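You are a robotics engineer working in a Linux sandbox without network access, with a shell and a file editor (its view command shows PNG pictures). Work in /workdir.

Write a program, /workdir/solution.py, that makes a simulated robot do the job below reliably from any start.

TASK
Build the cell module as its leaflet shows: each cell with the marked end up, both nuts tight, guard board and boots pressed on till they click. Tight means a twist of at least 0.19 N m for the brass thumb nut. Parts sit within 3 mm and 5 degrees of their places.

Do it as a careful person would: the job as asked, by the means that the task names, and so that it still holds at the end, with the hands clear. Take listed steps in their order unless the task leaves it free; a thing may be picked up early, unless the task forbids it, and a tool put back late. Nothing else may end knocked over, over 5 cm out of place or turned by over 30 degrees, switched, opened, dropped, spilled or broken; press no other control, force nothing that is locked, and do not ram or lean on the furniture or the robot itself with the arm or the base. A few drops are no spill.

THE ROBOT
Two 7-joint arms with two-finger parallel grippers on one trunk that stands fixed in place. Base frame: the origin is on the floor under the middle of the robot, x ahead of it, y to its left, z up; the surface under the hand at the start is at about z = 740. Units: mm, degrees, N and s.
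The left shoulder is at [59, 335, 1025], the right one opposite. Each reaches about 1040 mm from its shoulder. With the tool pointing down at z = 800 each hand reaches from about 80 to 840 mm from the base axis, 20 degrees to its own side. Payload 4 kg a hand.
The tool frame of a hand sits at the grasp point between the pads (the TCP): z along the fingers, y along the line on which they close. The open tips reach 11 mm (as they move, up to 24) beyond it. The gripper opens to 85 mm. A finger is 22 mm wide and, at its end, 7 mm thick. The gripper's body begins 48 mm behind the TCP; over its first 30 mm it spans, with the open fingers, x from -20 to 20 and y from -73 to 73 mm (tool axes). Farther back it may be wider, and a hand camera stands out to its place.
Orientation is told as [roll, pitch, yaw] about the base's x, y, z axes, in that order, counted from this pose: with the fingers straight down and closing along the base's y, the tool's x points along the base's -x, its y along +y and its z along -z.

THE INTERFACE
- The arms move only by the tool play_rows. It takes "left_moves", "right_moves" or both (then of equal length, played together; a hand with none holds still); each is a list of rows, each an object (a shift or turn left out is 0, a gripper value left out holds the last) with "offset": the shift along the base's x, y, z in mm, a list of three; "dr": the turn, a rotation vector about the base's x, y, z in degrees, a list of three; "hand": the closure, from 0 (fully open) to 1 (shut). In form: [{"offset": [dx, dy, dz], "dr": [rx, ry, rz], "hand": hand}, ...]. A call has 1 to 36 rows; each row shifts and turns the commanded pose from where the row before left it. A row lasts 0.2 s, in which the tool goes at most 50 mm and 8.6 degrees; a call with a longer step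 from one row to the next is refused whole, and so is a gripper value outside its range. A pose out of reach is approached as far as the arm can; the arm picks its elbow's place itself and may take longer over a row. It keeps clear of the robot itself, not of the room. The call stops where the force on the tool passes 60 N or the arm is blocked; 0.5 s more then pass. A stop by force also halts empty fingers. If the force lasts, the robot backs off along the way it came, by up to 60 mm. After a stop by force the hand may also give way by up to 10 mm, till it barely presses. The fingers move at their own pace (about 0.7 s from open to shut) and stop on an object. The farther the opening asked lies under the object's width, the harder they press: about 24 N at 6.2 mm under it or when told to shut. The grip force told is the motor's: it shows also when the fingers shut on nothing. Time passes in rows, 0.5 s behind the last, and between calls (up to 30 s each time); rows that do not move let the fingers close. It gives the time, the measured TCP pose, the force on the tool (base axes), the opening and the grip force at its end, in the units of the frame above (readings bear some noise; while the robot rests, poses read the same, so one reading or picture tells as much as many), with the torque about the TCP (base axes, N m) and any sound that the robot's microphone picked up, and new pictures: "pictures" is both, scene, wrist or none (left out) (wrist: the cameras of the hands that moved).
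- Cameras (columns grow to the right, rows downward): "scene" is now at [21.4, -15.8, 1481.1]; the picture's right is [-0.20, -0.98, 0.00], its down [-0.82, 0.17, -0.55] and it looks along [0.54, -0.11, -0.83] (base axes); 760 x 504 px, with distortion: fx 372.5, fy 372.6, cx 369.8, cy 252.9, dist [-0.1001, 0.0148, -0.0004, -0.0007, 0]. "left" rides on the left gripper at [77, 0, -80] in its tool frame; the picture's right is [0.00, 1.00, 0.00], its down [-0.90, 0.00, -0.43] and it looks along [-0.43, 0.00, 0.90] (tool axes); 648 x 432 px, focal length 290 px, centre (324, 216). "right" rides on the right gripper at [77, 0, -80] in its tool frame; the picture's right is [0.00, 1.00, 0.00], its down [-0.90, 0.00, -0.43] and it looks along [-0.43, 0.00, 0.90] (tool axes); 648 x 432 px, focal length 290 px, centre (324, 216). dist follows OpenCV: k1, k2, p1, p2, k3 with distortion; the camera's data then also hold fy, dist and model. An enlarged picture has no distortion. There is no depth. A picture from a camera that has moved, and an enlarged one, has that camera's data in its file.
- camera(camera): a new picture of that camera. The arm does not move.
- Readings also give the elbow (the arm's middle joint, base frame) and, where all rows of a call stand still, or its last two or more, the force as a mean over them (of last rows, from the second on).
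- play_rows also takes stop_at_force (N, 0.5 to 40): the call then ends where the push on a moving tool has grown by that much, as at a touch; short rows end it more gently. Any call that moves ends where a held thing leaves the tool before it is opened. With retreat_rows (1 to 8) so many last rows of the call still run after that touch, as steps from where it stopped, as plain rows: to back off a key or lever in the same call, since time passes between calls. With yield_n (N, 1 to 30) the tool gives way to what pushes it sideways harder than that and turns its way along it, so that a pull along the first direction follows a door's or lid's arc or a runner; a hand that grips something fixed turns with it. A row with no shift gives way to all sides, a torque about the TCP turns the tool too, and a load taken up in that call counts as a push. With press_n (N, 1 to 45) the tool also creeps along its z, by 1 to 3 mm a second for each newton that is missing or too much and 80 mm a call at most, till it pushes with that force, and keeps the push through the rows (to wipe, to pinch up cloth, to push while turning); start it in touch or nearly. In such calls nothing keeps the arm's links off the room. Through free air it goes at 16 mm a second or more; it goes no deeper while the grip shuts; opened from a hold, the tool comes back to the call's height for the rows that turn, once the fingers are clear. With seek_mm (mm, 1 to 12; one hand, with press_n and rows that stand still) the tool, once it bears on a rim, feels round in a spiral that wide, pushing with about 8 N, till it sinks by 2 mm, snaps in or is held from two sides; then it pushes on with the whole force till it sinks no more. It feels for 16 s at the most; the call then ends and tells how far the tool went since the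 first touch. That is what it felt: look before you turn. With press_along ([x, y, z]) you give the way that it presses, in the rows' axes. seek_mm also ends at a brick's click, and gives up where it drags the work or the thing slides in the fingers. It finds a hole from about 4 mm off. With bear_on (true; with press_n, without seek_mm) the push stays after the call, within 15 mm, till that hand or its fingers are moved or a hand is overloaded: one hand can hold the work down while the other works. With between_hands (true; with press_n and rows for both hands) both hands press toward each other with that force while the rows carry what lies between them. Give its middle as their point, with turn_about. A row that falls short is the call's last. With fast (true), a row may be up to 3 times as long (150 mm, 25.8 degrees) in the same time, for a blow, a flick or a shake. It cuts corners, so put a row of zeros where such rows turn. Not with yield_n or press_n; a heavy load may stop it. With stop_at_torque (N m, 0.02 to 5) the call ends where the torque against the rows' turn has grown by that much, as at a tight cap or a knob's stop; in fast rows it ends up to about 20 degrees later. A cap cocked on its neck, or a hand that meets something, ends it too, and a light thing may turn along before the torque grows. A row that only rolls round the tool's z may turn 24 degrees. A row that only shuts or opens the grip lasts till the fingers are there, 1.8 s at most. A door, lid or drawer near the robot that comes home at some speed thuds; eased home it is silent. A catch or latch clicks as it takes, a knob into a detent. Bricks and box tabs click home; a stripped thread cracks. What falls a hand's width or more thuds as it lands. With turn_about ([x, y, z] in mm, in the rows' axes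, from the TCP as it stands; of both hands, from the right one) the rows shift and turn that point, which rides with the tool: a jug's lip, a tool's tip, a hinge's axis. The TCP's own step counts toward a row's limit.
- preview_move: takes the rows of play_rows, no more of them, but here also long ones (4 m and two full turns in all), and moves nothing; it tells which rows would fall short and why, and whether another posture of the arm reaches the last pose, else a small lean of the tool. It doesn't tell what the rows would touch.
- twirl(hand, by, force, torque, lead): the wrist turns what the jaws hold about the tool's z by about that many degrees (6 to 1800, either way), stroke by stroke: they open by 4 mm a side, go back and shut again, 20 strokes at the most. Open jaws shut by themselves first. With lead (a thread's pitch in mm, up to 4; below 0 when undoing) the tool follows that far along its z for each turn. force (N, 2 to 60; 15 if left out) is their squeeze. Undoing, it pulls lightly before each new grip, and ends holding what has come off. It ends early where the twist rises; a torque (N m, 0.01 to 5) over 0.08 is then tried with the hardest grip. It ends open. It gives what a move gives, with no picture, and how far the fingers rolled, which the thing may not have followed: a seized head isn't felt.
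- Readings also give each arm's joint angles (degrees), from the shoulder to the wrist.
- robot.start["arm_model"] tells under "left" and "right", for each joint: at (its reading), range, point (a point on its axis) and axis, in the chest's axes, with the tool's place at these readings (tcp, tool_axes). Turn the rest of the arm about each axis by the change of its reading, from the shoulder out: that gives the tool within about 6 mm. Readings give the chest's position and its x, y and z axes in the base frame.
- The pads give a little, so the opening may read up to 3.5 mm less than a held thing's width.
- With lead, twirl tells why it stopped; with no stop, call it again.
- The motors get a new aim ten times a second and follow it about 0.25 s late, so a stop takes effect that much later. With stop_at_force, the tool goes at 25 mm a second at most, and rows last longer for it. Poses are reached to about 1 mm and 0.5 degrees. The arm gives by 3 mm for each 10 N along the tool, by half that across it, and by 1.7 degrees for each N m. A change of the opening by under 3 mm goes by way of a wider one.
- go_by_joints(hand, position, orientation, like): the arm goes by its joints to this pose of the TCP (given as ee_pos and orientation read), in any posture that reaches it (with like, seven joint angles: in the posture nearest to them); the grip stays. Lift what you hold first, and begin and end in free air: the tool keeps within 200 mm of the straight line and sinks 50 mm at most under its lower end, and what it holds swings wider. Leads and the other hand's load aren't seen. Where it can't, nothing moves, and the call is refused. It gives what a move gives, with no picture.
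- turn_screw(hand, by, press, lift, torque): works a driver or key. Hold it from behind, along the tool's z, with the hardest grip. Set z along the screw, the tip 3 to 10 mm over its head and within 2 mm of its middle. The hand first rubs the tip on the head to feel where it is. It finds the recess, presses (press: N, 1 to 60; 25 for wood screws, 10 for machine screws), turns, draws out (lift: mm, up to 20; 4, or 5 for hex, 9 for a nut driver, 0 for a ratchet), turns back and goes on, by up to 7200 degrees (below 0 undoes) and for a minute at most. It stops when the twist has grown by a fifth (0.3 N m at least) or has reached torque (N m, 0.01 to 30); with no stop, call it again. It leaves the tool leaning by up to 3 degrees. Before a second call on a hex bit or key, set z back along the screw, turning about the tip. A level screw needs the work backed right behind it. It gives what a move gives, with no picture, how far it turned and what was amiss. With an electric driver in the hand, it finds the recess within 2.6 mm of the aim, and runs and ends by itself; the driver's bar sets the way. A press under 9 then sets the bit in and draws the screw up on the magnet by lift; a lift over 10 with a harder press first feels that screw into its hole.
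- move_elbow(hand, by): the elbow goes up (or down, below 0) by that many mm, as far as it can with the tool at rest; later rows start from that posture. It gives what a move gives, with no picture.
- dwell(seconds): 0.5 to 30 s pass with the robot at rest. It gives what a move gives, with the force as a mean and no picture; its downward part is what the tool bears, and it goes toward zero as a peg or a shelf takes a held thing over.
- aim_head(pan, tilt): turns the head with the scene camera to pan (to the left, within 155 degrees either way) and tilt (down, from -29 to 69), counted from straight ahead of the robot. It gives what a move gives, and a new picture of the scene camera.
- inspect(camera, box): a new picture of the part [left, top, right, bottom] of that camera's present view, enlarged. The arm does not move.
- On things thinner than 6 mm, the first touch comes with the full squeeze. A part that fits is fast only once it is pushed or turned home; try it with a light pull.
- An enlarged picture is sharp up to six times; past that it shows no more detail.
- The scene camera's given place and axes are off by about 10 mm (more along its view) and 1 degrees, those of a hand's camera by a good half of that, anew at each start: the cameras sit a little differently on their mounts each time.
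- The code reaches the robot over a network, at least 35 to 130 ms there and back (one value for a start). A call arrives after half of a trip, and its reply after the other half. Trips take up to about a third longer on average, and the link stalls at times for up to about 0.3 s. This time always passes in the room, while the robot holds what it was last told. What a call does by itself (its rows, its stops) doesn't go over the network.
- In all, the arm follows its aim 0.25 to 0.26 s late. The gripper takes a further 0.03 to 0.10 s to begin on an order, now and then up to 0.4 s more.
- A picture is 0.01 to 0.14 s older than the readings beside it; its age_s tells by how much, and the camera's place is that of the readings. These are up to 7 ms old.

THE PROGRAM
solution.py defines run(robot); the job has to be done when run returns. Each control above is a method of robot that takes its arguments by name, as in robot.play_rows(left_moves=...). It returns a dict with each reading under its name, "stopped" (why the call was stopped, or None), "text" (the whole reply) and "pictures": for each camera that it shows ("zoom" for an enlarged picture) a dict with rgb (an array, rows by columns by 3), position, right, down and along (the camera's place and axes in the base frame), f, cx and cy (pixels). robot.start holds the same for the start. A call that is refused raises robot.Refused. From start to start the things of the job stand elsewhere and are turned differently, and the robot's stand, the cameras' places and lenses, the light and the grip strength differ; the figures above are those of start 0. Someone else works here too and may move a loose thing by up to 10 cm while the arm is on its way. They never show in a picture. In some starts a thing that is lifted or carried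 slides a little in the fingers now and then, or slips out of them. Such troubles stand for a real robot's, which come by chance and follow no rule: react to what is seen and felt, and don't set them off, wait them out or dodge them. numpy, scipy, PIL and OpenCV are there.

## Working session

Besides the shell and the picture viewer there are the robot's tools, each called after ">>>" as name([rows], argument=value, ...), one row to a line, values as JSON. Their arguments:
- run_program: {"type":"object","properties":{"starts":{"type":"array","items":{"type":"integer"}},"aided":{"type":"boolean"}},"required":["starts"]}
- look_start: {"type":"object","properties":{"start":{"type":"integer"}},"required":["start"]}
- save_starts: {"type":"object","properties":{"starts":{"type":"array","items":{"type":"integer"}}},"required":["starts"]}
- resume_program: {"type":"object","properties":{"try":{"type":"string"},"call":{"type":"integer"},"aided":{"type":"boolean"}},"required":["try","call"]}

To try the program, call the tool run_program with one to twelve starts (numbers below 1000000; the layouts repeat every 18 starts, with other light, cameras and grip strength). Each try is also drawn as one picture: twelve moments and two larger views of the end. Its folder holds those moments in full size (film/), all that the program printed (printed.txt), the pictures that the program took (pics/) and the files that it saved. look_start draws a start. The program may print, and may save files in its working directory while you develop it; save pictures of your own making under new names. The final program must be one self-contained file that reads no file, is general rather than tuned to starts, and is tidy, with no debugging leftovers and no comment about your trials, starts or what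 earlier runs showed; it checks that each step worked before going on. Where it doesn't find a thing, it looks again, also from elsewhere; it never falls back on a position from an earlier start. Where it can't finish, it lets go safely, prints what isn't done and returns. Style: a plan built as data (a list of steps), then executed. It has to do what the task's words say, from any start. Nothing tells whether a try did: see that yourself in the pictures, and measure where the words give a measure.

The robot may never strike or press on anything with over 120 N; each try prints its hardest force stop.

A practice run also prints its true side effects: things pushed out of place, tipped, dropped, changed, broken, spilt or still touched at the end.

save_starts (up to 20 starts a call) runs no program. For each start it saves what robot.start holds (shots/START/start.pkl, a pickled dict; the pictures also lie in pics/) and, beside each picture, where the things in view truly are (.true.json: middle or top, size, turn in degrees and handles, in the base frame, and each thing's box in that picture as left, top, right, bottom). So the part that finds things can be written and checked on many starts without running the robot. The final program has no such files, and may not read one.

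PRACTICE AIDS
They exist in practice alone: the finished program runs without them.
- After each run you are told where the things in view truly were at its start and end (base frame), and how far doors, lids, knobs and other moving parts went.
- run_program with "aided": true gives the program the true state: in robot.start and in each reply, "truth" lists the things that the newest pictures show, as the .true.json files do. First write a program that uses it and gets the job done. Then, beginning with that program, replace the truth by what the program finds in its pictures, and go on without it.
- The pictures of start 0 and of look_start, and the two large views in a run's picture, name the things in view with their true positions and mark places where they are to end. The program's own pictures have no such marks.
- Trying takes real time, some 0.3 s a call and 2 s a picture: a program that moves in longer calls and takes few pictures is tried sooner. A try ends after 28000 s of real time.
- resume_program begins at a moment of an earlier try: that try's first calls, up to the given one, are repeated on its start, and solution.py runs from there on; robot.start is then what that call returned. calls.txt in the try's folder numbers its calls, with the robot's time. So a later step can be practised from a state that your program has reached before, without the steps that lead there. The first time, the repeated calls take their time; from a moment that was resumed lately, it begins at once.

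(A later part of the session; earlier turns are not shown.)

>>> run_program(starts=[38,54,55,57,58,59,60,61,62,63,64,65], aided=true)

```text
start 38: the program ran to its end; ended at 3191 s after 1248 calls; force stops 0; side effects: cm cell4 was dropped, not set down; cm cell6 was dropped, not set down; cm cover was dropped, not set down; cm cell7 was dropped, not set down; picture: runs/023_start38/film.png
truly, at the start (base frame, mm): module base middle [393.0, 67.0, 798.0], turned -103.0 degrees; temperature sensor middle [503.0, 7.0, 769.0], turned 52.0 degrees; teal cell middle [445.0, 255.0, 775.0], turned 65.0 degrees; teal cell middle [616.0, 200.0, 781.0], turned 137.0 degrees; teal cell middle [510.0, 200.0, 781.0], turned -176.0 degrees; teal cell middle [669.0, 255.0, 781.0], turned -129.0 degrees; teal cell middle [589.0, -49.0, 781.0], turned -94.0 degrees; teal cell middle [616.0, 255.0, 781.0], turned -35.0 degrees; teal cell middle [563.0, 255.0, 781.0], turned 12.0 degrees; teal cell middle [669.0, 200.0, 781.0], turned 59.0 degrees; spacer sleeve middle [496.0, -37.0, 771.0], turned 33.0 degrees; spacer sleeve middle [571.0, 5.0, 771.0], turned -90.0 degrees; upper cell holder middle [737.0, 65.0, 760.0], turned -90.0 degrees; copper bus plate middle [635.0, 100.0, 757.0], turned -90.0 degrees; copper bus plate middle [635.0, 15.0, 757.0], turned -90.0 degrees; clamp cover middle [736.0, -164.0, 764.0], turned -111.0 degrees
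truly, at the end (base frame, mm): module base middle [393.0, 66.0, 798.0], turned -102.0 degrees; temperature sensor middle [394.0, 66.0, 778.0], turned -99.0 degrees; teal cell middle [423.0, 103.0, 791.0], turned 22.0 degrees; teal cell middle [370.0, 57.0, 789.0], turned -125.0 degrees; teal cell middle [364.0, 30.0, 789.0], turned -165.0 degrees; teal cell middle [417.0, 75.0, 791.0], turned -45.0 degrees; teal cell middle [382.0, 112.0, 789.0], turned 11.0 degrees; teal cell middle [411.0, 48.0, 791.0], turned 59.0 degrees; teal cell middle [405.0, 20.0, 791.0], turned -147.0 degrees; teal cell middle [376.0, 85.0, 789.0], turned -17.0 degrees; spacer sleeve middle [409.0, 136.0, 781.0], turned 62.0 degrees; spacer sleeve middle [379.0, -5.0, 779.0], turned 74.0 degrees; upper cell holder middle [392.0, 67.0, 819.0], turned 78.0 degrees; copper bus plate middle [385.0, 39.0, 826.0], turned -103.0 degrees; copper bus plate middle [397.0, 95.0, 826.0], turned -102.0 degrees; clamp cover middle [391.0, 66.0, 834.0], turned 78.0 degrees
FAILED red boot
FAILED black boot
The module is built.

start 54: the program ran to its end; ended at 1732 s after 670 calls; force stops 0; side effects: none; picture: runs/023_start54/film.png
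truly, at the start (base frame, mm): module base middle [408.0, -58.0, 798.0], turned -165.0 degrees; temperature sensor middle [546.0, 96.0, 769.0], turned 177.0 degrees; teal cell middle [415.0, 150.0, 775.0], turned 172.0 degrees; teal cell middle [616.0, 150.0, 781.0], turned 137.0 degrees; teal cell middle [510.0, 150.0, 781.0], turned -176.0 degrees; teal cell middle [669.0, 205.0, 781.0], turned -129.0 degrees; teal cell middle [563.0, 150.0, 781.0], turned -82.0 degrees; teal cell middle [616.0, 205.0, 781.0], turned -35.0 degrees; teal cell middle [563.0, 205.0, 781.0], turned 12.0 degrees; teal cell middle [669.0, 150.0, 781.0], turned 59.0 degrees; spacer sleeve middle [360.0, -305.0, 765.0], turned 24.0 degrees; spacer sleeve middle [686.0, -346.0, 765.0], turned -119.0 degrees; upper cell holder middle [737.0, 15.0, 760.0], turned -90.0 degrees; copper bus plate middle [635.0, 50.0, 757.0], turned -90.0 degrees; copper bus plate middle [635.0, -35.0, 757.0], turned -90.0 degrees; clamp cover middle [737.0, -200.0, 764.0], turned -90.0 degrees
truly, at the end (base frame, mm): module base middle [408.0, -59.0, 798.0], turned -165.0 degrees; temperature sensor middle [409.0, -58.0, 778.0], turned -143.0 degrees; teal cell middle [400.0, -82.0, 790.0], turned -111.0 degrees; teal cell middle [454.0, -69.0, 791.0], turned -130.0 degrees; teal cell middle [416.0, -35.0, 791.0], turned 64.0 degrees; teal cell middle [362.0, -49.0, 789.0], turned 73.0 degrees; teal cell middle [389.0, -42.0, 790.0], turned 12.0 degrees; teal cell middle [444.0, -28.0, 791.0], turned -7.0 degrees; teal cell middle [427.0, -76.0, 791.0], turned -63.0 degrees; teal cell middle [373.0, -90.0, 789.0], turned -127.0 degrees; spacer sleeve middle [479.0, -41.0, 782.0], turned 36.0 degrees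; spacer sleeve middle [339.0, -77.0, 778.0], turned -37.0 degrees; upper cell holder middle [407.0, -59.0, 820.0], turned -165.0 degrees; copper bus plate middle [380.0, -67.0, 825.0], turned -165.0 degrees; copper bus plate middle [435.0, -53.0, 827.0], turned 15.0 degrees; clamp cover middle [407.0, -59.0, 835.0], turned 15.0 degrees
The module is built.

start 55: the program ran to its end; ended at 1165 s after 475 calls; force stops 0; side effects: cm cell7 is still touched; picture: runs/023_start55/film.png
truly, at the start (base frame, mm): module base middle [462.0, -115.0, 798.0], turned 91.0 degrees; temperature sensor middle [713.0, 142.0, 769.0], turned -164.0 degrees; teal cell middle [349.0, 226.0, 775.0], turned 126.0 degrees; teal cell middle [631.0, 123.0, 781.0], turned 83.0 degrees; teal cell middle [559.0, 190.0, 781.0], turned -177.0 degrees; teal cell middle [718.0, 244.0, 781.0], turned -130.0 degrees; teal cell middle [612.0, 190.0, 781.0], turned -83.0 degrees; teal cell middle [665.0, 244.0, 781.0], turned -36.0 degrees; teal cell middle [612.0, 245.0, 781.0], turned 11.0 degrees; teal cell middle [718.0, 189.0, 781.0], turned 58.0 degrees; spacer sleeve middle [599.0, -129.0, 771.0], turned -15.0 degrees; spacer sleeve middle [654.0, -228.0, 771.0], turned 176.0 degrees; upper cell holder middle [784.0, 53.0, 760.0], turned -91.0 degrees; copper bus plate middle [683.0, 89.0, 757.0], turned -91.0 degrees; copper bus plate middle [682.0, 4.0, 757.0], turned -91.0 degrees; clamp cover middle [748.0, -164.0, 764.0], turned 83.0 degrees
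truly, at the end (base frame, mm): module base middle [462.0, -116.0, 798.0], turned 91.0 degrees; temperature sensor middle [487.0, -80.0, 779.0], turned 167.0 degrees; teal cell middle [442.0, -102.0, 789.0], turned 165.0 degrees; teal cell middle [485.0, -157.0, 792.0], turned -151.0 degrees; teal cell middle [484.0, -129.0, 792.0], turned -165.0 degrees; teal cell middle [718.0, 243.0, 781.0], turned -130.0 degrees; teal cell middle [483.0, -101.0, 792.0], turned -13.0 degrees; teal cell middle [443.0, -159.0, 789.0], turned -18.0 degrees; teal cell middle [442.0, -130.0, 789.0], turned -82.0 degrees; teal cell middle [451.0, 502.0, 1034.0], turned -33.0 degrees; spacer sleeve middle [599.0, -129.0, 771.0], turned -15.0 degrees; spacer sleeve middle [654.0, -228.0, 771.0], turned 176.0 degrees; upper cell holder middle [784.0, 53.0, 760.0], turned -91.0 degrees; copper bus plate middle [683.0, 89.0, 757.0], turned -91.0 degrees; copper bus plate middle [682.0, 4.0, 757.0], turned -91.0 degrees; clamp cover middle [748.0, -164.0, 764.0], turned 83.0 degrees
FAILED temperature sensor
FAILED cell with - up
Stopped: the left arm fell short by 3 mm (out of reach). Not done: cell with - up, cell wi

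start 57: the program ran to its end; ended at 2675 s after 1086 calls; force stops 0; side effects: none; picture: runs/023_start57/film.png
truly, at the start (base frame, mm): module base middle [419.0, -110.0, 798.0], turned -45.0 degrees; temperature sensor middle [563.0, 4.0, 769.0], turned -13.0 degrees; teal cell middle [425.0, 91.0, 750.0], turned -90.0 degrees; teal cell middle [616.0, 40.0, 781.0], turned 137.0 degrees; teal cell middle [510.0, 39.0, 781.0], turned -176.0 degrees; teal cell middle [669.0, 95.0, 781.0], turned -129.0 degrees; teal cell middle [563.0, 40.0, 781.0], turned -82.0 degrees; teal cell middle [616.0, 95.0, 781.0], turned -35.0 degrees; teal cell middle [563.0, 95.0, 781.0], turned 12.0 degrees; teal cell middle [669.0, 40.0, 781.0], turned 59.0 degrees; spacer sleeve middle [435.0, -380.0, 747.0], turned -77.0 degrees; spacer sleeve middle [668.0, -362.0, 771.0], turned 22.0 degrees; upper cell holder middle [738.0, -94.0, 760.0], turned -90.0 degrees; copper bus plate middle [636.0, -60.0, 757.0], turned -90.0 degrees; copper bus plate middle [637.0, -145.0, 757.0], turned -90.0 degrees; clamp cover middle [757.0, -344.0, 764.0], turned -95.0 degrees
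truly, at the end (base frame, mm): module base middle [419.0, -110.0, 798.0], turned -45.0 degrees; temperature sensor middle [419.0, -110.0, 778.0], turned 55.0 degrees; teal cell middle [414.0, -134.0, 791.0], turned 166.0 degrees; teal cell middle [464.0, -124.0, 792.0], turned 71.0 degrees; teal cell middle [444.0, -105.0, 791.0], turned 128.0 degrees; teal cell middle [394.0, -115.0, 790.0], turned -176.0 degrees; teal cell middle [404.0, -66.0, 789.0], turned -16.0 degrees; teal cell middle [375.0, -95.0, 789.0], turned -45.0 degrees; teal cell middle [434.0, -154.0, 792.0], turned 51.0 degrees; teal cell middle [424.0, -85.0, 790.0], turned -165.0 degrees; spacer sleeve middle [368.0, -59.0, 778.0], turned 41.0 degrees; upper cell holder middle [419.0, -109.0, 820.0], turned -45.0 degrees; copper bus plate middle [399.0, -89.0, 826.0], turned 135.0 degrees; copper bus plate middle [439.0, -130.0, 827.0], turned -45.0 degrees; clamp cover middle [574.0, -155.0, 773.0], turned 89.0 degrees; brass thumb nut middle [518.0, -431.0, 753.0], turned 34.0 degrees
FAILED clamp cover
Stopped: failed. Not done: clamp cover, thumb nut, thumb nut, guard board, red boot, black

start 58: the program ran to its end; ended at 3626 s after 1419 calls; force stops 0; side effects: none; picture: runs/023_start58/film.png
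truly, at the start (base frame, mm): module base middle [464.0, -118.0, 798.0], turned -21.0 degrees; temperature sensor middle [486.0, 26.0, 746.0], turned 100.0 degrees; teal cell middle [545.0, 140.0, 781.0], turned -169.0 degrees; teal cell middle [632.0, 7.0, 781.0], turned -118.0 degrees; teal cell middle [560.0, 50.0, 781.0], turned -176.0 degrees; teal cell middle [719.0, 105.0, 781.0], turned -129.0 degrees; teal cell middle [588.0, 4.0, 781.0], turned -72.0 degrees; teal cell middle [666.0, 105.0, 781.0], turned -35.0 degrees; teal cell middle [613.0, 105.0, 781.0], turned 12.0 degrees; teal cell middle [719.0, 50.0, 781.0], turned 59.0 degrees; spacer sleeve middle [657.0, -425.0, 771.0], turned -120.0 degrees; spacer sleeve middle [475.0, -304.0, 765.0], turned -64.0 degrees; upper cell holder middle [796.0, -93.0, 760.0], turned 86.0 degrees; copper bus plate middle [685.0, -50.0, 757.0], turned -90.0 degrees; copper bus plate middle [685.0, -135.0, 757.0], turned -90.0 degrees; clamp cover middle [787.0, -300.0, 764.0], turned -90.0 degrees
truly, at the end (base frame, mm): module base middle [463.0, -118.0, 798.0], turned -21.0 degrees; temperature sensor middle [464.0, -118.0, 778.0], turned -143.0 degrees; teal cell middle [484.0, -104.0, 791.0], turned -118.0 degrees; teal cell middle [469.0, -143.0, 791.0], turned -52.0 degrees; teal cell middle [443.0, -133.0, 790.0], turned -74.0 degrees; teal cell middle [495.0, -153.0, 791.0], turned -136.0 degrees; teal cell middle [416.0, -123.0, 789.0], turned -140.0 degrees; teal cell middle [431.0, -84.0, 789.0], turned -146.0 degrees; teal cell middle [457.0, -94.0, 790.0], turned 4.0 degrees; teal cell middle [510.0, -114.0, 791.0], turned 50.0 degrees; spacer sleeve middle [396.0, -93.0, 778.0], turned 116.0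 degrees; spacer sleeve middle [531.0, -145.0, 782.0], turned -82.0 degrees; upper cell holder middle [463.0, -118.0, 820.0], turned -21.0 degrees; copper bus plate middle [685.0, -50.0, 757.0], turned -90.0 degrees; copper bus plate middle [624.0, -127.0, 747.0], turned -75.0 degrees; clamp cover middle [462.0, -117.0, 835.0], turned 159.0 degrees
FAILED bus plate
FAILED bus plate
FAILED thumb nut
FAILED guard board
The module is built.

start 59: the program ran to its end; ended at 2558 s after 1005 calls; force stops 0; side effects: none; picture: runs/023_start59/film.png
truly, at the start (base frame, mm): module base middle [514.0, -15.0, 799.0], turned -173.0 degrees; temperature sensor middle [765.0, 241.0, 769.0], turned -60.0 degrees; teal cell middle [562.0, 239.0, 781.0], turned 164.0 degrees; teal cell middle [702.0, 99.0, 781.0], turned -89.0 degrees; teal cell middle [560.0, 150.0, 781.0], turned -176.0 degrees; teal cell middle [719.0, 205.0, 781.0], turned -129.0 degrees; teal cell middle [595.0, 109.0, 781.0], turned 34.0 degrees; teal cell middle [666.0, 205.0, 781.0], turned -35.0 degrees; teal cell middle [613.0, 205.0, 781.0], turned 12.0 degrees; teal cell middle [719.0, 150.0, 781.0], turned 59.0 degrees; spacer sleeve middle [427.0, -159.0, 765.0], turned 3.0 degrees; spacer sleeve middle [869.0, -166.0, 747.0], turned -97.0 degrees; upper cell holder middle [787.0, 15.0, 760.0], turned -90.0 degrees; copper bus plate middle [685.0, 50.0, 757.0], turned -90.0 degrees; copper bus plate middle [685.0, -35.0, 757.0], turned -90.0 degrees; clamp cover middle [787.0, -200.0, 764.0], turned -90.0 degrees
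truly, at the end (base frame, mm): module base middle [513.0, -14.0, 799.0], turned -174.0 degrees; temperature sensor middle [513.0, -15.0, 779.0], turned 4.0 degrees; teal cell middle [497.0, 5.0, 791.0], turned -138.0 degrees; teal cell middle [501.0, -37.0, 791.0], turned 123.0 degrees; teal cell middle [525.0, 8.0, 791.0], turned -80.0 degrees; teal cell middle [469.0, 2.0, 790.0], turned -131.0 degrees; teal cell middle [557.0, -31.0, 792.0], turned 1.0 degrees; teal cell middle [552.0, 11.0, 792.0], turned -22.0 degrees; teal cell middle [529.0, -34.0, 791.0], turned 53.0 degrees; teal cell middle [473.0, -40.0, 790.0], turned -172.0 degrees; spacer sleeve middle [585.0, -7.0, 783.0], turned -23.0 degrees; spacer sleeve middle [442.0, -22.0, 779.0], turned 48.0 degrees; upper cell holder middle [513.0, -14.0, 820.0], turned 6.0 degrees; copper bus plate middle [540.0, -11.0, 828.0], turned -174.0 degrees; copper bus plate middle [485.0, -17.0, 826.0], turned 6.0 degrees; clamp cover middle [512.0, -14.0, 835.0], turned 6.0 degrees
FAILED guard board
The module is built.

start 60: the program ran to its end; ended at 2746 s after 1083 calls; force stops 0; side effects: none; picture: runs/023_start60/film.png
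truly, at the start (base frame, mm): module base middle [508.0, -58.0, 801.0], turned 76.0 degrees; temperature sensor middle [834.0, 201.0, 763.0], turned -95.0 degrees; teal cell middle [384.0, 97.0, 775.0], turned -73.0 degrees; teal cell middle [616.0, 100.0, 781.0], turned 137.0 degrees; teal cell middle [510.0, 100.0, 781.0], turned -176.0 degrees; teal cell middle [669.0, 155.0, 781.0], turned -129.0 degrees; teal cell middle [563.0, 100.0, 781.0], turned -82.0 degrees; teal cell middle [616.0, 155.0, 781.0], turned -35.0 degrees; teal cell middle [563.0, 155.0, 781.0], turned 12.0 degrees; teal cell middle [669.0, 100.0, 781.0], turned 59.0 degrees; spacer sleeve middle [625.0, -391.0, 765.0], turned 32.0 degrees; spacer sleeve middle [423.0, -256.0, 765.0], turned -1.0 degrees; upper cell holder middle [737.0, -35.0, 760.0], turned -90.0 degrees; copper bus plate middle [635.0, 0.0, 757.0], turned -90.0 degrees; copper bus plate middle [635.0, -85.0, 757.0], turned -90.0 degrees; clamp cover middle [739.0, -235.0, 764.0], turned 76.0 degrees
truly, at the end (base frame, mm): module base middle [508.0, -58.0, 801.0], turned 76.0 degrees; temperature sensor middle [508.0, -58.0, 781.0], turned -26.0 degrees; teal cell middle [519.0, -103.0, 793.0], turned -59.0 degrees; teal cell middle [532.0, -49.0, 793.0], turned -167.0 degrees; teal cell middle [526.0, -77.0, 793.0], turned -21.0 degrees; teal cell middle [492.0, -39.0, 793.0], turned 59.0 degrees; teal cell middle [498.0, -12.0, 793.0], turned 44.0 degrees; teal cell middle [478.0, -94.0, 793.0], turned -71.0 degrees; teal cell middle [539.0, -22.0, 793.0], turned -144.0 degrees; teal cell middle [485.0, -66.0, 793.0], turned -49.0 degrees; spacer sleeve middle [491.0, -128.0, 783.0], turned 13.0 degrees;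 spacer sleeve middle [525.0, 12.0, 783.0], turned 67.0 degrees; upper cell holder middle [508.0, -58.0, 822.0], turned -104.0 degrees; copper bus plate middle [502.0, -86.0, 829.0], turned -103.0 degrees; copper bus plate middle [516.0, -31.0, 829.0], turned 76.0 degrees; clamp cover middle [593.0, -142.0, 772.0], turned -176.0 degrees
FAILED clamp cover
Stopped: failed. Not done: clamp cover, thumb nut, thumb nut, guard board, red boot, black

start 61: the program ran to its end; ended at 3156 s after 1171 calls; force stops 0; side effects: none; picture: runs/023_start61/film.png
truly, at the start (base frame, mm): module base middle [438.0, -6.0, 798.0], turned 105.0 degrees; temperature sensor middle [567.0, -81.0, 769.0], turned -3.0 degrees; teal cell middle [441.0, 194.0, 775.0], turned -31.0 degrees; teal cell middle [616.0, 150.0, 781.0], turned 137.0 degrees; teal cell middle [510.0, 150.0, 781.0], turned -176.0 degrees; teal cell middle [669.0, 205.0, 781.0], turned -129.0 degrees; teal cell middle [569.0, 31.0, 781.0], turned -158.0 degrees; teal cell middle [616.0, 205.0, 781.0], turned -35.0 degrees; teal cell middle [563.0, 205.0, 781.0], turned 12.0 degrees; teal cell middle [669.0, 150.0, 781.0], turned 59.0 degrees; spacer sleeve middle [712.0, -320.0, 771.0], turned 164.0 degrees; spacer sleeve middle [675.0, -217.0, 771.0], turned 147.0 degrees; upper cell holder middle [737.0, 15.0, 760.0], turned -90.0 degrees; copper bus plate middle [635.0, 50.0, 757.0], turned -90.0 degrees; copper bus plate middle [635.0, -35.0, 757.0], turned -90.0 degrees; clamp cover middle [472.0, -252.0, 761.0], turned 18.0 degrees
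truly, at the end (base frame, mm): module base middle [437.0, -5.0, 798.0], turned 105.0 degrees; temperature sensor middle [438.0, -6.0, 778.0], turned 38.0 degrees; teal cell middle [454.0, 13.0, 791.0], turned -29.0 degrees; teal cell middle [427.0, -52.0, 790.0], turned -19.0 degrees; teal cell middle [461.0, -14.0, 791.0], turned 47.0 degrees; teal cell middle [420.0, -24.0, 790.0], turned 144.0 degrees; teal cell middle [468.0, -41.0, 792.0], turned 167.0 degrees; teal cell middle [413.0, 3.0, 789.0], turned 47.0 degrees; teal cell middle [406.0, 30.0, 789.0], turned -173.0 degrees; teal cell middle [447.0, 41.0, 791.0], turned -37.0 degrees; spacer sleeve middle [456.0, -75.0, 781.0], turned -11.0 degrees; spacer sleeve middle [419.0, 64.0, 779.0], turned -155.0 degrees; upper cell holder middle [436.0, -5.0, 803.0], turned 105.0 degrees; copper bus plate middle [623.0, 51.0, 756.0], turned -90.0 degrees; copper bus plate middle [441.0, -33.0, 827.0], turned -76.0 degrees; clamp cover middle [435.0, -5.0, 835.0], turned 105.0 degrees
FAILED bus plate
The module is built.

start 62: the program ran to its end; ended at 3826 s after 1511 calls; force stops 0; side effects: none; picture: runs/023_start62/film.png
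truly, at the start (base frame, mm): module base middle [472.0, -75.0, 798.0], turned 1.0 degrees; temperature sensor middle [491.0, 50.0, 763.0], turned 147.0 degrees; teal cell middle [445.0, 194.0, 775.0], turned 72.0 degrees; teal cell middle [690.0, 156.0, 781.0], turned 86.0 degrees; teal cell middle [560.0, 200.0, 781.0], turned -176.0 degrees; teal cell middle [719.0, 255.0, 781.0], turned -129.0 degrees; teal cell middle [616.0, 153.0, 781.0], turned -135.0 degrees; teal cell middle [666.0, 255.0, 781.0], turned -35.0 degrees; teal cell middle [613.0, 255.0, 781.0], turned 12.0 degrees; teal cell middle [719.0, 200.0, 781.0], turned 59.0 degrees; spacer sleeve middle [836.0, -126.0, 771.0], turned 96.0 degrees; spacer sleeve middle [668.0, -265.0, 771.0], turned 120.0 degrees; upper cell holder middle [787.0, 65.0, 760.0], turned -90.0 degrees; copper bus plate middle [685.0, 100.0, 757.0], turned -90.0 degrees; copper bus plate middle [685.0, 15.0, 757.0], turned -90.0 degrees; clamp cover middle [787.0, -150.0, 764.0], turned -90.0 degrees
truly, at the end (base frame, mm): module base middle [472.0, -75.0, 798.0], turned 1.0 degrees; temperature sensor middle [473.0, -75.0, 778.0], turned 89.0 degrees; teal cell middle [486.0, -54.0, 791.0], turned 123.0 degrees; teal cell middle [430.0, -97.0, 789.0], turned 19.0 degrees; teal cell middle [459.0, -96.0, 790.0], turned 96.0 degrees; teal cell middle [514.0, -54.0, 791.0], turned -168.0 degrees; teal cell middle [429.0, -55.0, 789.0], turned 175.0 degrees; teal cell middle [486.0, -96.0, 791.0], turned -69.0 degrees; teal cell middle [458.0, -55.0, 790.0], turned 171.0 degrees; teal cell middle [514.0, -96.0, 791.0], turned 63.0 degrees; spacer sleeve middle [401.0, -77.0, 778.0], turned 84.0 degrees; spacer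 sleeve middle [545.0, -73.0, 782.0], turned -27.0 degrees; upper cell holder middle [471.0, -75.0, 820.0], turned 1.0 degrees; copper bus plate middle [558.0, -5.0, 755.0], turned -17.0 degrees; copper bus plate middle [442.0, -76.0, 825.0], turned -178.0 degrees; clamp cover middle [471.0, -75.0, 835.0], turned -179.0 degrees
FAILED bus plate
FAILED guard board
The module is built.

start 63: the program ran to its end; ended at 1818 s after 720 calls; force stops 0; side effects: none; picture: runs/023_start63/film.png
truly, at the start (base frame, mm): module base middle [487.0, 34.0, 798.0], turned -175.0 degrees; temperature sensor middle [462.0, 119.0, 763.0], turned 71.0 degrees; teal cell middle [566.0, 202.0, 781.0], turned 90.0 degrees; teal cell middle [668.0, 104.0, 781.0], turned -90.0 degrees; teal cell middle [566.0, 147.0, 781.0], turned -176.0 degrees; teal cell middle [725.0, 203.0, 781.0], turned -129.0 degrees; teal cell middle [619.0, 147.0, 781.0], turned -82.0 degrees; teal cell middle [672.0, 202.0, 781.0], turned -35.0 degrees; teal cell middle [619.0, 202.0, 781.0], turned 12.0 degrees; teal cell middle [725.0, 148.0, 781.0], turned 59.0 degrees; spacer sleeve middle [392.0, -252.0, 765.0], turned 81.0 degrees; spacer sleeve middle [562.0, -186.0, 771.0], turned 124.0 degrees; upper cell holder middle [786.0, -10.0, 760.0], turned -87.0 degrees; copper bus plate middle [692.0, 47.0, 757.0], turned -90.0 degrees; copper bus plate middle [692.0, -38.0, 757.0], turned -90.0 degrees; clamp cover middle [794.0, -202.0, 764.0], turned -90.0 degrees
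truly, at the end (base frame, mm): module base middle [487.0, 34.0, 798.0], turned -175.0 degrees; temperature sensor middle [488.0, 34.0, 778.0], turned 124.0 degrees; teal cell middle [472.0, 54.0, 790.0], turned -170.0 degrees; teal cell middle [528.0, 58.0, 791.0], turned 21.0 degrees; teal cell middle [500.0, 56.0, 791.0], turned -70.0 degrees; teal cell middle [444.0, 51.0, 789.0], turned 10.0 degrees; teal cell middle [475.0, 11.0, 790.0], turned 84.0 degrees; teal cell middle [531.0, 17.0, 791.0], turned -19.0 degrees; teal cell middle [503.0, 14.0, 791.0], turned -45.0 degrees; teal cell middle [448.0, 9.0, 789.0], turned -38.0 degrees; spacer sleeve middle [416.0, 28.0, 778.0], turned -125.0 degrees; spacer sleeve middle [560.0, 40.0, 782.0], turned -136.0 degrees; upper cell holder middle [487.0, 34.0, 820.0], turned -175.0 degrees; copper bus plate middle [515.0, 36.0, 827.0], turned 4.0 degrees; copper bus plate middle [459.0, 31.0, 825.0], turned 5.0 degrees; clamp cover middle [486.0, 33.0, 835.0], turned 5.0 degrees
The module is built.

start 64: the program ran to its end; ended at 1540 s after 645 calls; force stops 0; side effects: none; picture: runs/023_start64/film.png
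truly, at the start (base frame, mm): module base middle [418.0, -89.0, 798.0], turned 155.0 degrees; temperature sensor middle [656.0, 102.0, 769.0], turned 64.0 degrees; teal cell middle [289.0, 165.0, 775.0], turned 71.0 degrees; teal cell middle [608.0, 111.0, 781.0], turned 176.0 degrees; teal cell middle [513.0, 146.0, 781.0], turned -176.0 degrees; teal cell middle [672.0, 201.0, 781.0], turned -129.0 degrees; teal cell middle [530.0, 103.0, 781.0], turned 29.0 degrees; teal cell middle [619.0, 201.0, 781.0], turned -35.0 degrees; teal cell middle [566.0, 201.0, 781.0], turned 12.0 degrees; teal cell middle [672.0, 146.0, 781.0], turned 59.0 degrees; spacer sleeve middle [651.0, -348.0, 767.0], turned -10.0 degrees; spacer sleeve middle [755.0, -321.0, 771.0], turned -115.0 degrees; upper cell holder middle [747.0, 25.0, 760.0], turned 93.0 degrees; copper bus plate middle [638.0, 46.0, 757.0], turned -90.0 degrees; copper bus plate middle [638.0, -39.0, 757.0], turned -90.0 degrees; clamp cover middle [766.0, -194.0, 764.0], turned 98.0 degrees
truly, at the end (base frame, mm): module base middle [418.0, -89.0, 798.0], turned 155.0 degrees; temperature sensor middle [418.0, -90.0, 778.0], turned -124.0 degrees; teal cell middle [396.0, -102.0, 790.0], turned 149.0 degrees; teal cell middle [447.0, -127.0, 791.0], turned -70.0 degrees; teal cell middle [421.0, -114.0, 791.0], turned -151.0 degrees; teal cell middle [371.0, -91.0, 789.0], turned -145.0 degrees; teal cell middle [465.0, -89.0, 791.0], turned -70.0 degrees; teal cell middle [414.0, -65.0, 790.0], turned -25.0 degrees; teal cell middle [439.0, -77.0, 791.0], turned -84.0 degrees; teal cell middle [389.0, -52.0, 789.0], turned 88.0 degrees; spacer sleeve middle [353.0, -59.0, 778.0], turned 51.0 degrees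; spacer sleeve middle [483.0, -120.0, 782.0], turned 75.0 degrees; upper cell holder middle [417.0, -89.0, 820.0], turned -25.0 degrees; copper bus plate middle [443.0, -101.0, 827.0], turned -25.0 degrees; copper bus plate middle [583.0, 25.0, 747.0], turned 2.0 degrees; clamp cover middle [766.0, -194.0, 764.0], turned 98.0 degrees
FAILED bus plate
Stopped: failed. Not done: bus plate, clamp cover, thumb nut, thumb nut, guard board, red

start 65: the program ran to its end; ended at 2547 s after 924 calls; force stops 0; side effects: none; picture: runs/023_start65/film.png
truly, at the start (base frame, mm): module base middle [575.0, 10.0, 801.0], turned -90.0 degrees; temperature sensor middle [568.0, 258.0, 760.0], turned 96.0 degrees; teal cell middle [390.0, 140.0, 775.0], turned 23.0 degrees; teal cell middle [666.0, 200.0, 781.0], turned 137.0 degrees; teal cell middle [560.0, 200.0, 781.0], turned -176.0 degrees; teal cell middle [719.0, 255.0, 781.0], turned -129.0 degrees; teal cell middle [604.0, 160.0, 781.0], turned -11.0 degrees; teal cell middle [666.0, 255.0, 781.0], turned -35.0 degrees; teal cell middle [613.0, 255.0, 781.0], turned 12.0 degrees; teal cell middle [719.0, 200.0, 781.0], turned 59.0 degrees; spacer sleeve middle [749.0, -56.0, 771.0], turned -15.0 degrees; spacer sleeve middle [473.0, -50.0, 747.0], turned 100.0 degrees; upper cell holder middle [787.0, 65.0, 760.0], turned -90.0 degrees; copper bus plate middle [685.0, 100.0, 757.0], turned -90.0 degrees; copper bus plate middle [685.0, 15.0, 757.0], turned -90.0 degrees; clamp cover middle [806.0, -210.0, 764.0], turned -80.0 degrees
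truly, at the end (base frame, mm): module base middle [573.0, 17.0, 801.0], turned -91.0 degrees; temperature sensor middle [561.0, 153.0, 752.0], turned -54.0 degrees; teal cell middle [594.0, 3.0, 793.0], turned 169.0 degrees; teal cell middle [553.0, 59.0, 793.0], turned -75.0 degrees; teal cell middle [595.0, 31.0, 793.0], turned 161.0 degrees; teal cell middle [552.0, -25.0, 793.0], turned 143.0 degrees; teal cell middle [595.0, 59.0, 793.0], turned 52.0 degrees; teal cell middle [552.0, 3.0, 793.0], turned -7.0 degrees; teal cell middle [553.0, 31.0, 793.0], turned -19.0 degrees; teal cell middle [594.0, -25.0, 793.0], turned -39.0 degrees; spacer sleeve middle [575.0, 89.0, 783.0], turned -22.0 degrees; spacer sleeve middle [572.0, -55.0, 783.0], turned -111.0 degrees; upper cell holder middle [574.0, 17.0, 822.0], turned -91.0 degrees; copper bus plate middle [574.0, 45.0, 829.0], turned 90.0 degrees; copper bus plate middle [573.0, -11.0, 829.0], turned -90.0 degrees; clamp cover middle [574.0, 17.0, 837.0], turned 89.0 degrees
FAILED temperature sensor
The module is built.
```

```bash
cd /workdir; ls; wc -l src/*.py; cat build.sh mk.sh lg sm; ls runs | tail -30
```

```text
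build.sh
dev
lg
mk.sh
mont.py
pics
runs
shots
sm
solution.py
src
start0
  272 src/a_geom.py
   74 src/b_models.py
  398 src/c_vision.py
  239 src/d_robot.py
  211 src/e_bench.py
  145 src/f_grips.py
  239 src/g_job.py
 1578 total
#!/bin/sh
cd /workdir; cat src/*.py > dev/lib.py
#!/bin/sh
# mk.sh [x_file]: development build of solution.py
cd /workdir && ./build.sh && cat dev/lib.py dev/harness.py dev/${1:-x_run}.py > solution.py && python -c "import ast;ast.parse(open('solution.py').read())"
#!/bin/sh
# lg run from [to]: log of steps
sed -n "/^STEP $2 /,/^STATE ${3:-99} /p" /workdir/runs/$1/out.txt | cut -c1-${W:-200} | grep -v '^  File\|^    \|^Traceback\|^left\|^chest\|^head\|^right_\(el\|jo\)'
#!/bin/sh
# sm run: summary of each try
for d in /workdir/runs/$1*; do echo "== ${d##*/}"; awk '/^STEP/{s=$2} /^(PRINT|CRASH|END|FINAL)/||(/^STOCK/&&!/new missing \[\]/)||/seek_mm|heard: [^s]/{print s": "$0}' $d/out.txt | cut -c1-${W:-190} | head -${N:-14}; done
020_start41
020_start44
020_start47
020_start49
020_start53
021_start37
021_start38
021_start42
021_start43
021_start45
021_start46
021_start48
021_start50
021_start51
021_start52
021_start67
021_start71
022_start38
023_start38
023_start54
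023_start55
023_start57
023_start58
023_start59
023_start60
023_start61
023_start62
023_start63
023_start64
023_start65
```

```bash
cd /workdir; cat src/a_geom.py src/b_models.py
```

```text
"""Builds the cell module of the leaflet with two arms.

The hand cameras survey the table and are calibrated on what they see. Every part is a model
of boxes and cylinders that is found by its colours and fitted to the edges in the pictures.
PLAN lists the leaflet's steps; each one is picked, measured in the hand, fitted by feel and checked.
Units: mm, degrees, N, s. A pose is a 4 x 4 matrix in the robot's base frame.
"""
import itertools
import re
from collections import namedtuple
from contextlib import suppress
from functools import cached_property, lru_cache

import cv2
import numpy as np
from scipy import ndimage
from scipy.optimize import least_squares
from scipy.spatial.transform import Rotation

# ---------------------------------------------------------------- geometry

X, Y, Z = np.eye(3)
TABLE = 740


def rot(vector):
    """Rotation matrices from rotation vectors in degrees."""
    return Rotation.from_rotvec(np.asarray(vector, float), degrees=True).as_matrix()


def rotvec(matrix):
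    return Rotation.from_matrix(matrix).as_rotvec(degrees=True)


def pose(position=(0, 0, 0), axes=np.eye(3)):
    position, axes = np.asarray(position, float), np.asarray(axes, float)
    result = np.zeros(np.broadcast_shapes(position.shape[:-1], axes.shape[:-2]) + (4, 4))
    result[..., :3, :3], result[..., :3, 3], result[..., 3, 3] = axes, position, 1
    return result


def inverse(frame):
    axes = np.swapaxes(frame[..., :3, :3], -1, -2)
    return pose(-(axes @ frame[..., :3, 3:])[..., 0], axes)


def shifted(frame, offset):
    return pose(frame[..., :3, 3] + offset, frame[..., :3, :3])


def apply(frame, points):
    """Points of a frame (or of a stack of frames) in the frame's parent."""
    origin = frame[:3, 3] if frame.ndim == 2 else frame[..., None, :3, 3]
    return np.asarray(points) @ np.swapaxes(frame[..., :3, :3], -1, -2) + origin


def dot(a, b):
    return np.einsum('...i,...i->...', a, b)


def length(vector):
    return np.sqrt(dot(vector, vector))


def unit(vector):
    return vector / (length(vector)[..., None] + 1e-9)


def angle(a, b):
    return np.degrees(np.arctan2(length(np.cross(a, b)), dot(a, b)))


def swing(a, b):
    """The smallest rotation that turns direction a into direction b."""
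    return rot(unit(np.cross(a, b) + 1e-7 * X) * angle(a, b)[..., None])


def gap(a, b):
    """Distance and angle between two poses."""
    return length(a[:3, 3] - b[:3, 3]), length(rotvec(a[:3, :3] @ b[:3, :3].T))


class Solids:
    """A set of boxes and cylinders, for clearances and lines of sight."""

    def __init__(self, frames, halves, rounds):
        self.frames = np.reshape(frames, (-1, 4, 4))
        self.halves = np.reshape(halves, (-1, 3))
        self.rounds = np.asarray(rounds, bool)

    @staticmethod
    def union(sets):
        sets = list(sets) + [Solids([], [], [])]
        return Solids(*(np.concatenate([getattr(s, name) for s in sets]) for name in ('frames', 'halves', 'rounds')))

    def moved(self, frame):
        return Solids(frame @ self.frames, self.halves, self.rounds)

    def grown(self, margin):
        return Solids(self.frames, self.halves + margin, self.rounds)

    def near(self, points, radius):
        keep = self.distances(np.reshape(points, (-1, 3))).min(axis=1) < radius
        return Solids(self.frames[keep], self.halves[keep], self.rounds[keep])

    def distances(self, points):
        """Signed distance from each solid (rows) to each point (columns)."""
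        local = np.abs(apply(inverse(self.frames), points))
        local[self.rounds, :, 0] = length(local[self.rounds, :, :2])
        local[self.rounds, :, 1] = 0
        local -= self.halves[:, None]
        deepest = np.maximum(np.maximum(local[..., 0], local[..., 1]), local[..., 2])
        return length(np.maximum(local, 0)) + np.minimum(deepest, 0)

    def distance(self, points):
        return self.distances(np.reshape(points, (-1, 3))).min(axis=0, initial=999).reshape(np.shape(points)[:-1])

    def entries(self, starts, ends):
        """How far along each line, from 0 to 1, it first enters a solid; 1 if it enters none."""
        back = inverse(self.frames)
        start = apply(back, starts)
        ray = apply(back, np.atleast_2d(ends)) - start + 1e-9
        half = np.maximum(self.halves - 0.25, 0.01)[:, None]
        a, b = (-half - start) / ray, (half - start) / ray
        enter, leave = np.minimum(a, b).max(axis=2), np.maximum(a, b).min(axis=2)
        square = dot(ray[..., :2], ray[..., :2])
        middle = -dot(start[..., :2], ray[..., :2]) / square
        chord = np.sqrt(np.maximum(middle ** 2 - (dot(start[..., :2], start[..., :2]) - half[..., 0] ** 2) / square, 0))
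        chord[~self.rounds] = np.inf
        enter, leave = np.maximum(enter, middle - chord).clip(0), np.minimum(leave, middle + chord)
        return np.where(enter < leave, enter, 1).min(axis=0, initial=1)

    def hides(self, points, eye):
        return self.entries(points, eye) < 1


class Relief:
    """How high the solids rise over each square millimetre of the table."""

    CORNER, SIZE = np.array([100, -800]), np.array([1100, 1500])

    def __init__(self, solids):
        self.heights = np.full(self.SIZE, TABLE, np.float32)
        for frame, half, is_round in zip(solids.frames, solids.halves + 0.5, solids.rounds):
            middle, extent = frame[:2, 3] - self.CORNER, np.abs(frame[:2, :3]) @ half + 1
            patch = tuple(map(slice, *np.clip([middle - extent, middle + extent], 0, self.SIZE).astype(int)))
            feet = np.insert(np.mgrid[patch].reshape(2, -1).T + self.CORNER, 2, TABLE, axis=1)
            rise = 500 * (1 - Solids(frame, half, [is_round]).entries(feet + 500 * Z, feet))
            self.heights[patch] = np.maximum(self.heights[patch], TABLE + rise.reshape(self.heights[patch].shape))
        self.widened = {0: self.heights}

    def under(self, points, margin=0):
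        """The greatest height within a margin round each point."""
        if margin not in self.widened:
            self.widened[margin] = cv2.dilate(self.heights, cv2.getStructuringElement(cv2.MORPH_ELLIPSE, (2 * margin + 1,) * 2))
        cells = np.clip(points[..., :2] - self.CORNER + 0.5, 0, self.SIZE - 1).astype(int)
        return self.widened[margin][cells[..., 0], cells[..., 1]]

    def headroom(self, points, margin=0):
        return (points[:, 2] - self.under(points, margin)).min()


Shape = namedtuple('Shape', 'centre half colour round dome slopes', defaults=[False, 0, None])


def box(size_x, size_y, bottom, top, colour=None, x=0, y=0):
    """A box; with no height, a rectangle that is drawn on a face."""
    return Shape(np.array([x, y, (bottom + top) / 2]), np.array([size_x, size_y, top - bottom]) / 2, colour)


def rod(diameter, bottom, top, colour=None, x=0, y=0, dome=0, slopes=(0, 90)):
    """An upright cylinder; with no height, a hole or disc that is drawn on a face.

    Its top rim is rounded by dome and joins two faces with the given slopes.
    """
    return box(diameter, diameter, bottom, top, colour, x, y)._replace(round=True, dome=dome, slopes=slopes)


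def spread(half, step):
    count = max(1, int(round(2 * half / step)))
    return ((np.arange(count) + 0.5) / count * 2 - 1) * half


def ring(radius, step):
    turns = spread(np.pi, min(step / radius, np.pi / 4))
    return np.stack([np.cos(turns), np.sin(turns), 0 * turns], axis=1)


def faces(shape):
    """Which ways along z a shape's flat faces look; a mark at the very bottom looks down."""
    return (1, -1) if shape.half[2] else (1,) if shape.centre[2] else (-1,)


def shape_edges(shape, step):
    """Rows of (point, tangent, normals of the two faces, radius if the edge is a rounded one)."""
    centre, half, ends = shape.centre, shape.half, faces(shape)
    if shape.round:
        for end, out in itertools.product(ends, ring(half[0], step)):
            dome, normals = shape.dome * (end > 0), (Z * end, out if half[2] else Z * end)
            if dome:
                normals = [Z * np.cos(slope) + out * np.sin(slope) for slope in np.radians(shape.slopes)]
            yield centre + out * (half[0] - dome) + Z * end * (half[2] - dome), np.cross(Z, out), *normals, dome
        for side, z in itertools.product(ends if half[2] else (), spread(half[2] - shape.dome / 2, step)):
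            yield centre + Z * (z - shape.dome / 2), Z * side, Z, -Z, half[0]
        return
    for along, first, second in ((X, Z, Y), (Y, Z, X), (Z, X, Y))[:3 if half[2] else 2]:
        for a, b, t in itertools.product(ends, (1, -1), spread(half @ along, step)):
            yield centre + along * t + (first * a + second * b) * half, along, first * a, second * b if half[2] else Z, 0


def shape_skin(shape, step):
    """Rows of (point, normal) all over a shape."""
    centre, half = shape.centre, shape.half
    for normal, first, second in ((Z, X, Y), (X, Y, Z), (Y, Z, X))[:1 if shape.round or not half[2] else 3]:
        for side, a, b in itertools.product(faces(shape), spread(half @ first, step), spread(half @ second, step)):
            if not shape.round or np.hypot(a, b) < half[0] - 0.5:
                yield centre + normal * side * half + first * a + second * b, normal * side
    if shape.round and half[2]:
        for out, z in itertools.product(ring(half[0], step), spread(half[2], step)):
            yield centre + out * half[0] + Z * z, out


class Model:
    """A part's shapes, with samples of its visible edges and of its coloured skin. z is up when it is built in."""

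    def __init__(self, key, step, shapes):
        self.key, self.shapes = COLOURS.index(key), shapes
        solid = [s for s in shapes if s.half[2]]
        self.solids = Solids([pose(s.centre) for s in solid], [s.half for s in solid], [s.round for s in solid])
        self.round = all(s.round for s in shapes)
        self.height = max(s.centre[2] + s.half[2] for s in solid)
        self.middle = Z * self.height / 2
        self.flip = pose(Z * self.height, rot(180 * X))
        self._sample_edges(step)
        self._sample_skin(1.2 * step)
        self.radius = length(self.hull - self.middle).max()

    def _sample_edges(self, step):
        rows = [(*row, index) for index, shape in enumerate(self.shapes) for row in shape_edges(shape, step)]
        point, tangent, first, second, limb, owner = map(np.array, zip(*rows))
        beside, over, across = (self.solids.distance(point + 0.2 * (a * first + b * second)) < 0
                                for a, b in ((1, -1), (-1, 1), (1, 1)))
        seam = (limb == 0) & (dot(first, second) == 0) & ((beside ^ over) & ~across | beside & over)
        self.points, self.tangents, self.firsts, self.seconds, self.limbs, self.owners = (
            column[~seam] for column in (point, tangent, first, second, limb, owner))
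        self.hull = self.points + self.limbs[:, None] * unit(self.firsts + self.seconds)

    def _sample_skin(self, step):
        rows = []
        for index, shape in enumerate(self.shapes):
            later = [s for s in self.shapes[index + 1:] if not s.half[2]]
            marks = Solids([pose(s.centre) for s in later], [s.half for s in later], [s.round for s in later])
            point, normal = map(np.array, zip(*shape_skin(shape, step)))
            bare = (self.solids.distance(point + 0.2 * normal) > 0) & (marks.distance(point) > 0.3)
            rows += [(p, n, COLOURS.index(shape.colour)) for p, n in zip(point[bare], normal[bare])]
        self.skin, self.normals, self.colours = map(np.array, zip(*rows))
        inner = self.skin - 3 * self.normals
        self.core = np.vstack([self.middle, inner[self.solids.distance(inner) < -2.9]])

    def outline(self, eye):
        """The edge samples as seen from an eye in the model's frame, and which ones face it."""
        sight = eye - self.points
        side = unit(np.cross(self.tangents, sight))
        limb = self.limbs * np.where(dot(side, self.firsts + self.seconds) < 0, -1, 1)
        first, second = dot(sight, self.firsts) > 0, dot(sight, self.seconds) > 0
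        return self.points + limb[:, None] * side, np.where(limb == 0, first | second, first ^ second)

    def turn_between(self, a, b):
        """The angle between two poses; of a round part, between the lines of its axis."""
        return 90 - abs(90 - angle(a[:3, 2], b[:3, 2])) if self.round else gap(a, b)[1]


# ---------------------------------------------------------------- the kit

COLOURS = [None, 'teal', 'red', 'yellow', 'brass', 'copper', 'green', 'blue', 'black', 'dark', 'white', 'grey', 'metal']
COLUMNS, ROWS, POSTS = (-42, -14, 14, 42), (-21, 21), (-72, 72)
SOCKETS = list(itertools.product(COLUMNS, ROWS))
TERMINALS = {'red': (101, -26), 'black': (-101, -26)}


def boot(colour):
    return Model(colour, 1.5, [rod(18, 0, 18.1, colour, dome=0.8, slopes=(38, 90)),
                               rod(10.6, 5, 21, colour, dome=0.8, slopes=(0, 38)), rod(7.5, 0, 0)])


MODELS = {
    'mat': Model('blue', 8, [box(330, 580, 0, 6, 'blue'), box(263, 101, 6, 18, 'grey', -6.5, 216),
                             box(30, 60, 6, 14, None, 11, -92), *(box(38, 34, 6, 16, None, 11, y) for y in (4, 89)),
                             *(rod(5, 6, 22, None, -122, y) for y in (-241, -175))]),
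    'bin': Model('grey', 8, [box(322, 465, 0, 85, 'grey')]),
    'shirts': Model('blue', 12, [box(330, 274, 0, 34, 'blue')]),
    'leaflet': Model('yellow', 6, [box(320, 420, 0, 10, None, 114, 120), box(62, 147, 10, 10, 'metal'),
                                   box(38, 110, 10, 10, 'yellow'), box(24, 36, 10, 10), rod(14, 10, 10, 'red', -17.5, -64.5)]),
    'base': Model('red', 4, [box(230, 100, 0, 11, 'metal'), box(112.2, 71.8, 11, 33.5, 'black'), rod(10, 33.5, 33.5),
                             *(rod(23.4, 33.5, 33.5, None, x, y) for x, y in SOCKETS),
                             *(rod(5.6, 11, 110.5, None, x, dome=2.7) for x in POSTS),
                             *(rod(20.6, 11, 15.2, colour, *at) for colour, at in TERMINALS.items()),
                             *(rod(6, 15.2, 30.7, None, *at, dome=2.9) for at in TERMINALS.values())]),
    'cover': Model('yellow', 4, [box(172, 54, 20, 26, 'yellow'), box(30, 8, 26, 35, 'black'),
                                 *(box(104, 14, 9, 20, None, 0, y) for y in (-20, 20)),
                                 *(rod(17, 0, 20, None, x) for x in POSTS), *(rod(7.4, 26, 26, None, x) for x in POSTS)]),
    'holder': Model('black', 4, [box(113, 72, 0, 12, 'black'), box(168, 26, 0, 12, 'black'),
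                                 *(rod(6, 12, 29, 'black', x, dome=2.9) for x in COLUMNS),
                                 *(rod(22, 12, 12, None, x, y) for x, y in SOCKETS),
                                 *(rod(7, 12, 12, None, x) for x in POSTS)]),
    'cell': Model('teal', 2.5, [rod(21, 0, 70, 'teal'), rod(17.6, 70, 70, 'red'), rod(8.4, 70, 70), rod(17.6, 0, 0, 'metal')]),
    'plate': Model('copper', 3, [box(48, 56, 0, 2, 'copper'), *(rod(7.5, 2, 2, None, x) for x in (-14, 14))]),
    'board': Model('green', 2.5, [box(22, 3, 0, 8), box(56, 32, 8, 9.6, 'green'), box(44, 30, 9.6, 18, 'metal'),
                                  box(36, 20, 18, 18, 'grey')]),
    'sensor': Model('yellow', 1.5, [rod(7, 0, 28, 'metal'), rod(12, 28, 46, 'yellow')]),
    'nut': Model('brass', 2, [rod(15, 0, 4), rod(25, 4, 14, 'brass'), rod(6.2, 14, 14), rod(7, 0, 0)]),
    'red boot': boot('red'),
    'black boot': boot('dark'),
    'sleeve': Model('white', 2, [rod(16, 0, 50, 'white'), rod(7.6, 50, 50), rod(7.6, 0, 0)]),
}

SURROUNDINGS = {'bin': pose((0, -563.5, 0)), 'shirts': pose((-49, 470, 0))}
IN_TRAY, EITHER_WAY_UP = ('cell', 'sensor'), ('sleeve', 'plate')

TUMBLED = [rot(heading * Z) @ rot(tilt * Y) for tilt in range(0, 181, 15)
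           for heading in spread(180, 15 / max(np.sin(np.radians(tilt)), 0.01))]


def level(step, rolls=(0,), turn=180):
    """Orientations of a part that lies flat, or is rolled about its long side."""
    return [rot(yaw * Z) @ rot(roll * X) for yaw in range(0, turn, step) for roll in rolls]


Stock = namedtuple('Stock', 'count orientations heights sure', defaults=[0.46])
KIT = {
    'mat': Stock(1, level(2, turn=360), [0], 0.3),
    'leaflet': Stock(1, [rot(yaw * Z) @ rot(-61 * Y) for yaw in range(-30, 31, 2)], [-2]),
    'base': Stock(1, level(4, turn=360), [3]),
    'cover': Stock(1, level(5), [4]),
    'holder': Stock(1, level(5), [4]),
    'cell': Stock(8, TUMBLED, [4]),
    'plate': Stock(2, level(10), [3, 16]),
    'board': Stock(1, level(10, (-28, 0, 28)), [6]),
    'sensor': Stock(1, TUMBLED, [3]),
    'nut': Stock(2, TUMBLED, [3]),
    'red boot': Stock(1, TUMBLED, [3]),
    'black boot': Stock(1, TUMBLED, [3]),
    'sleeve': Stock(2, TUMBLED, [3]),
}
```

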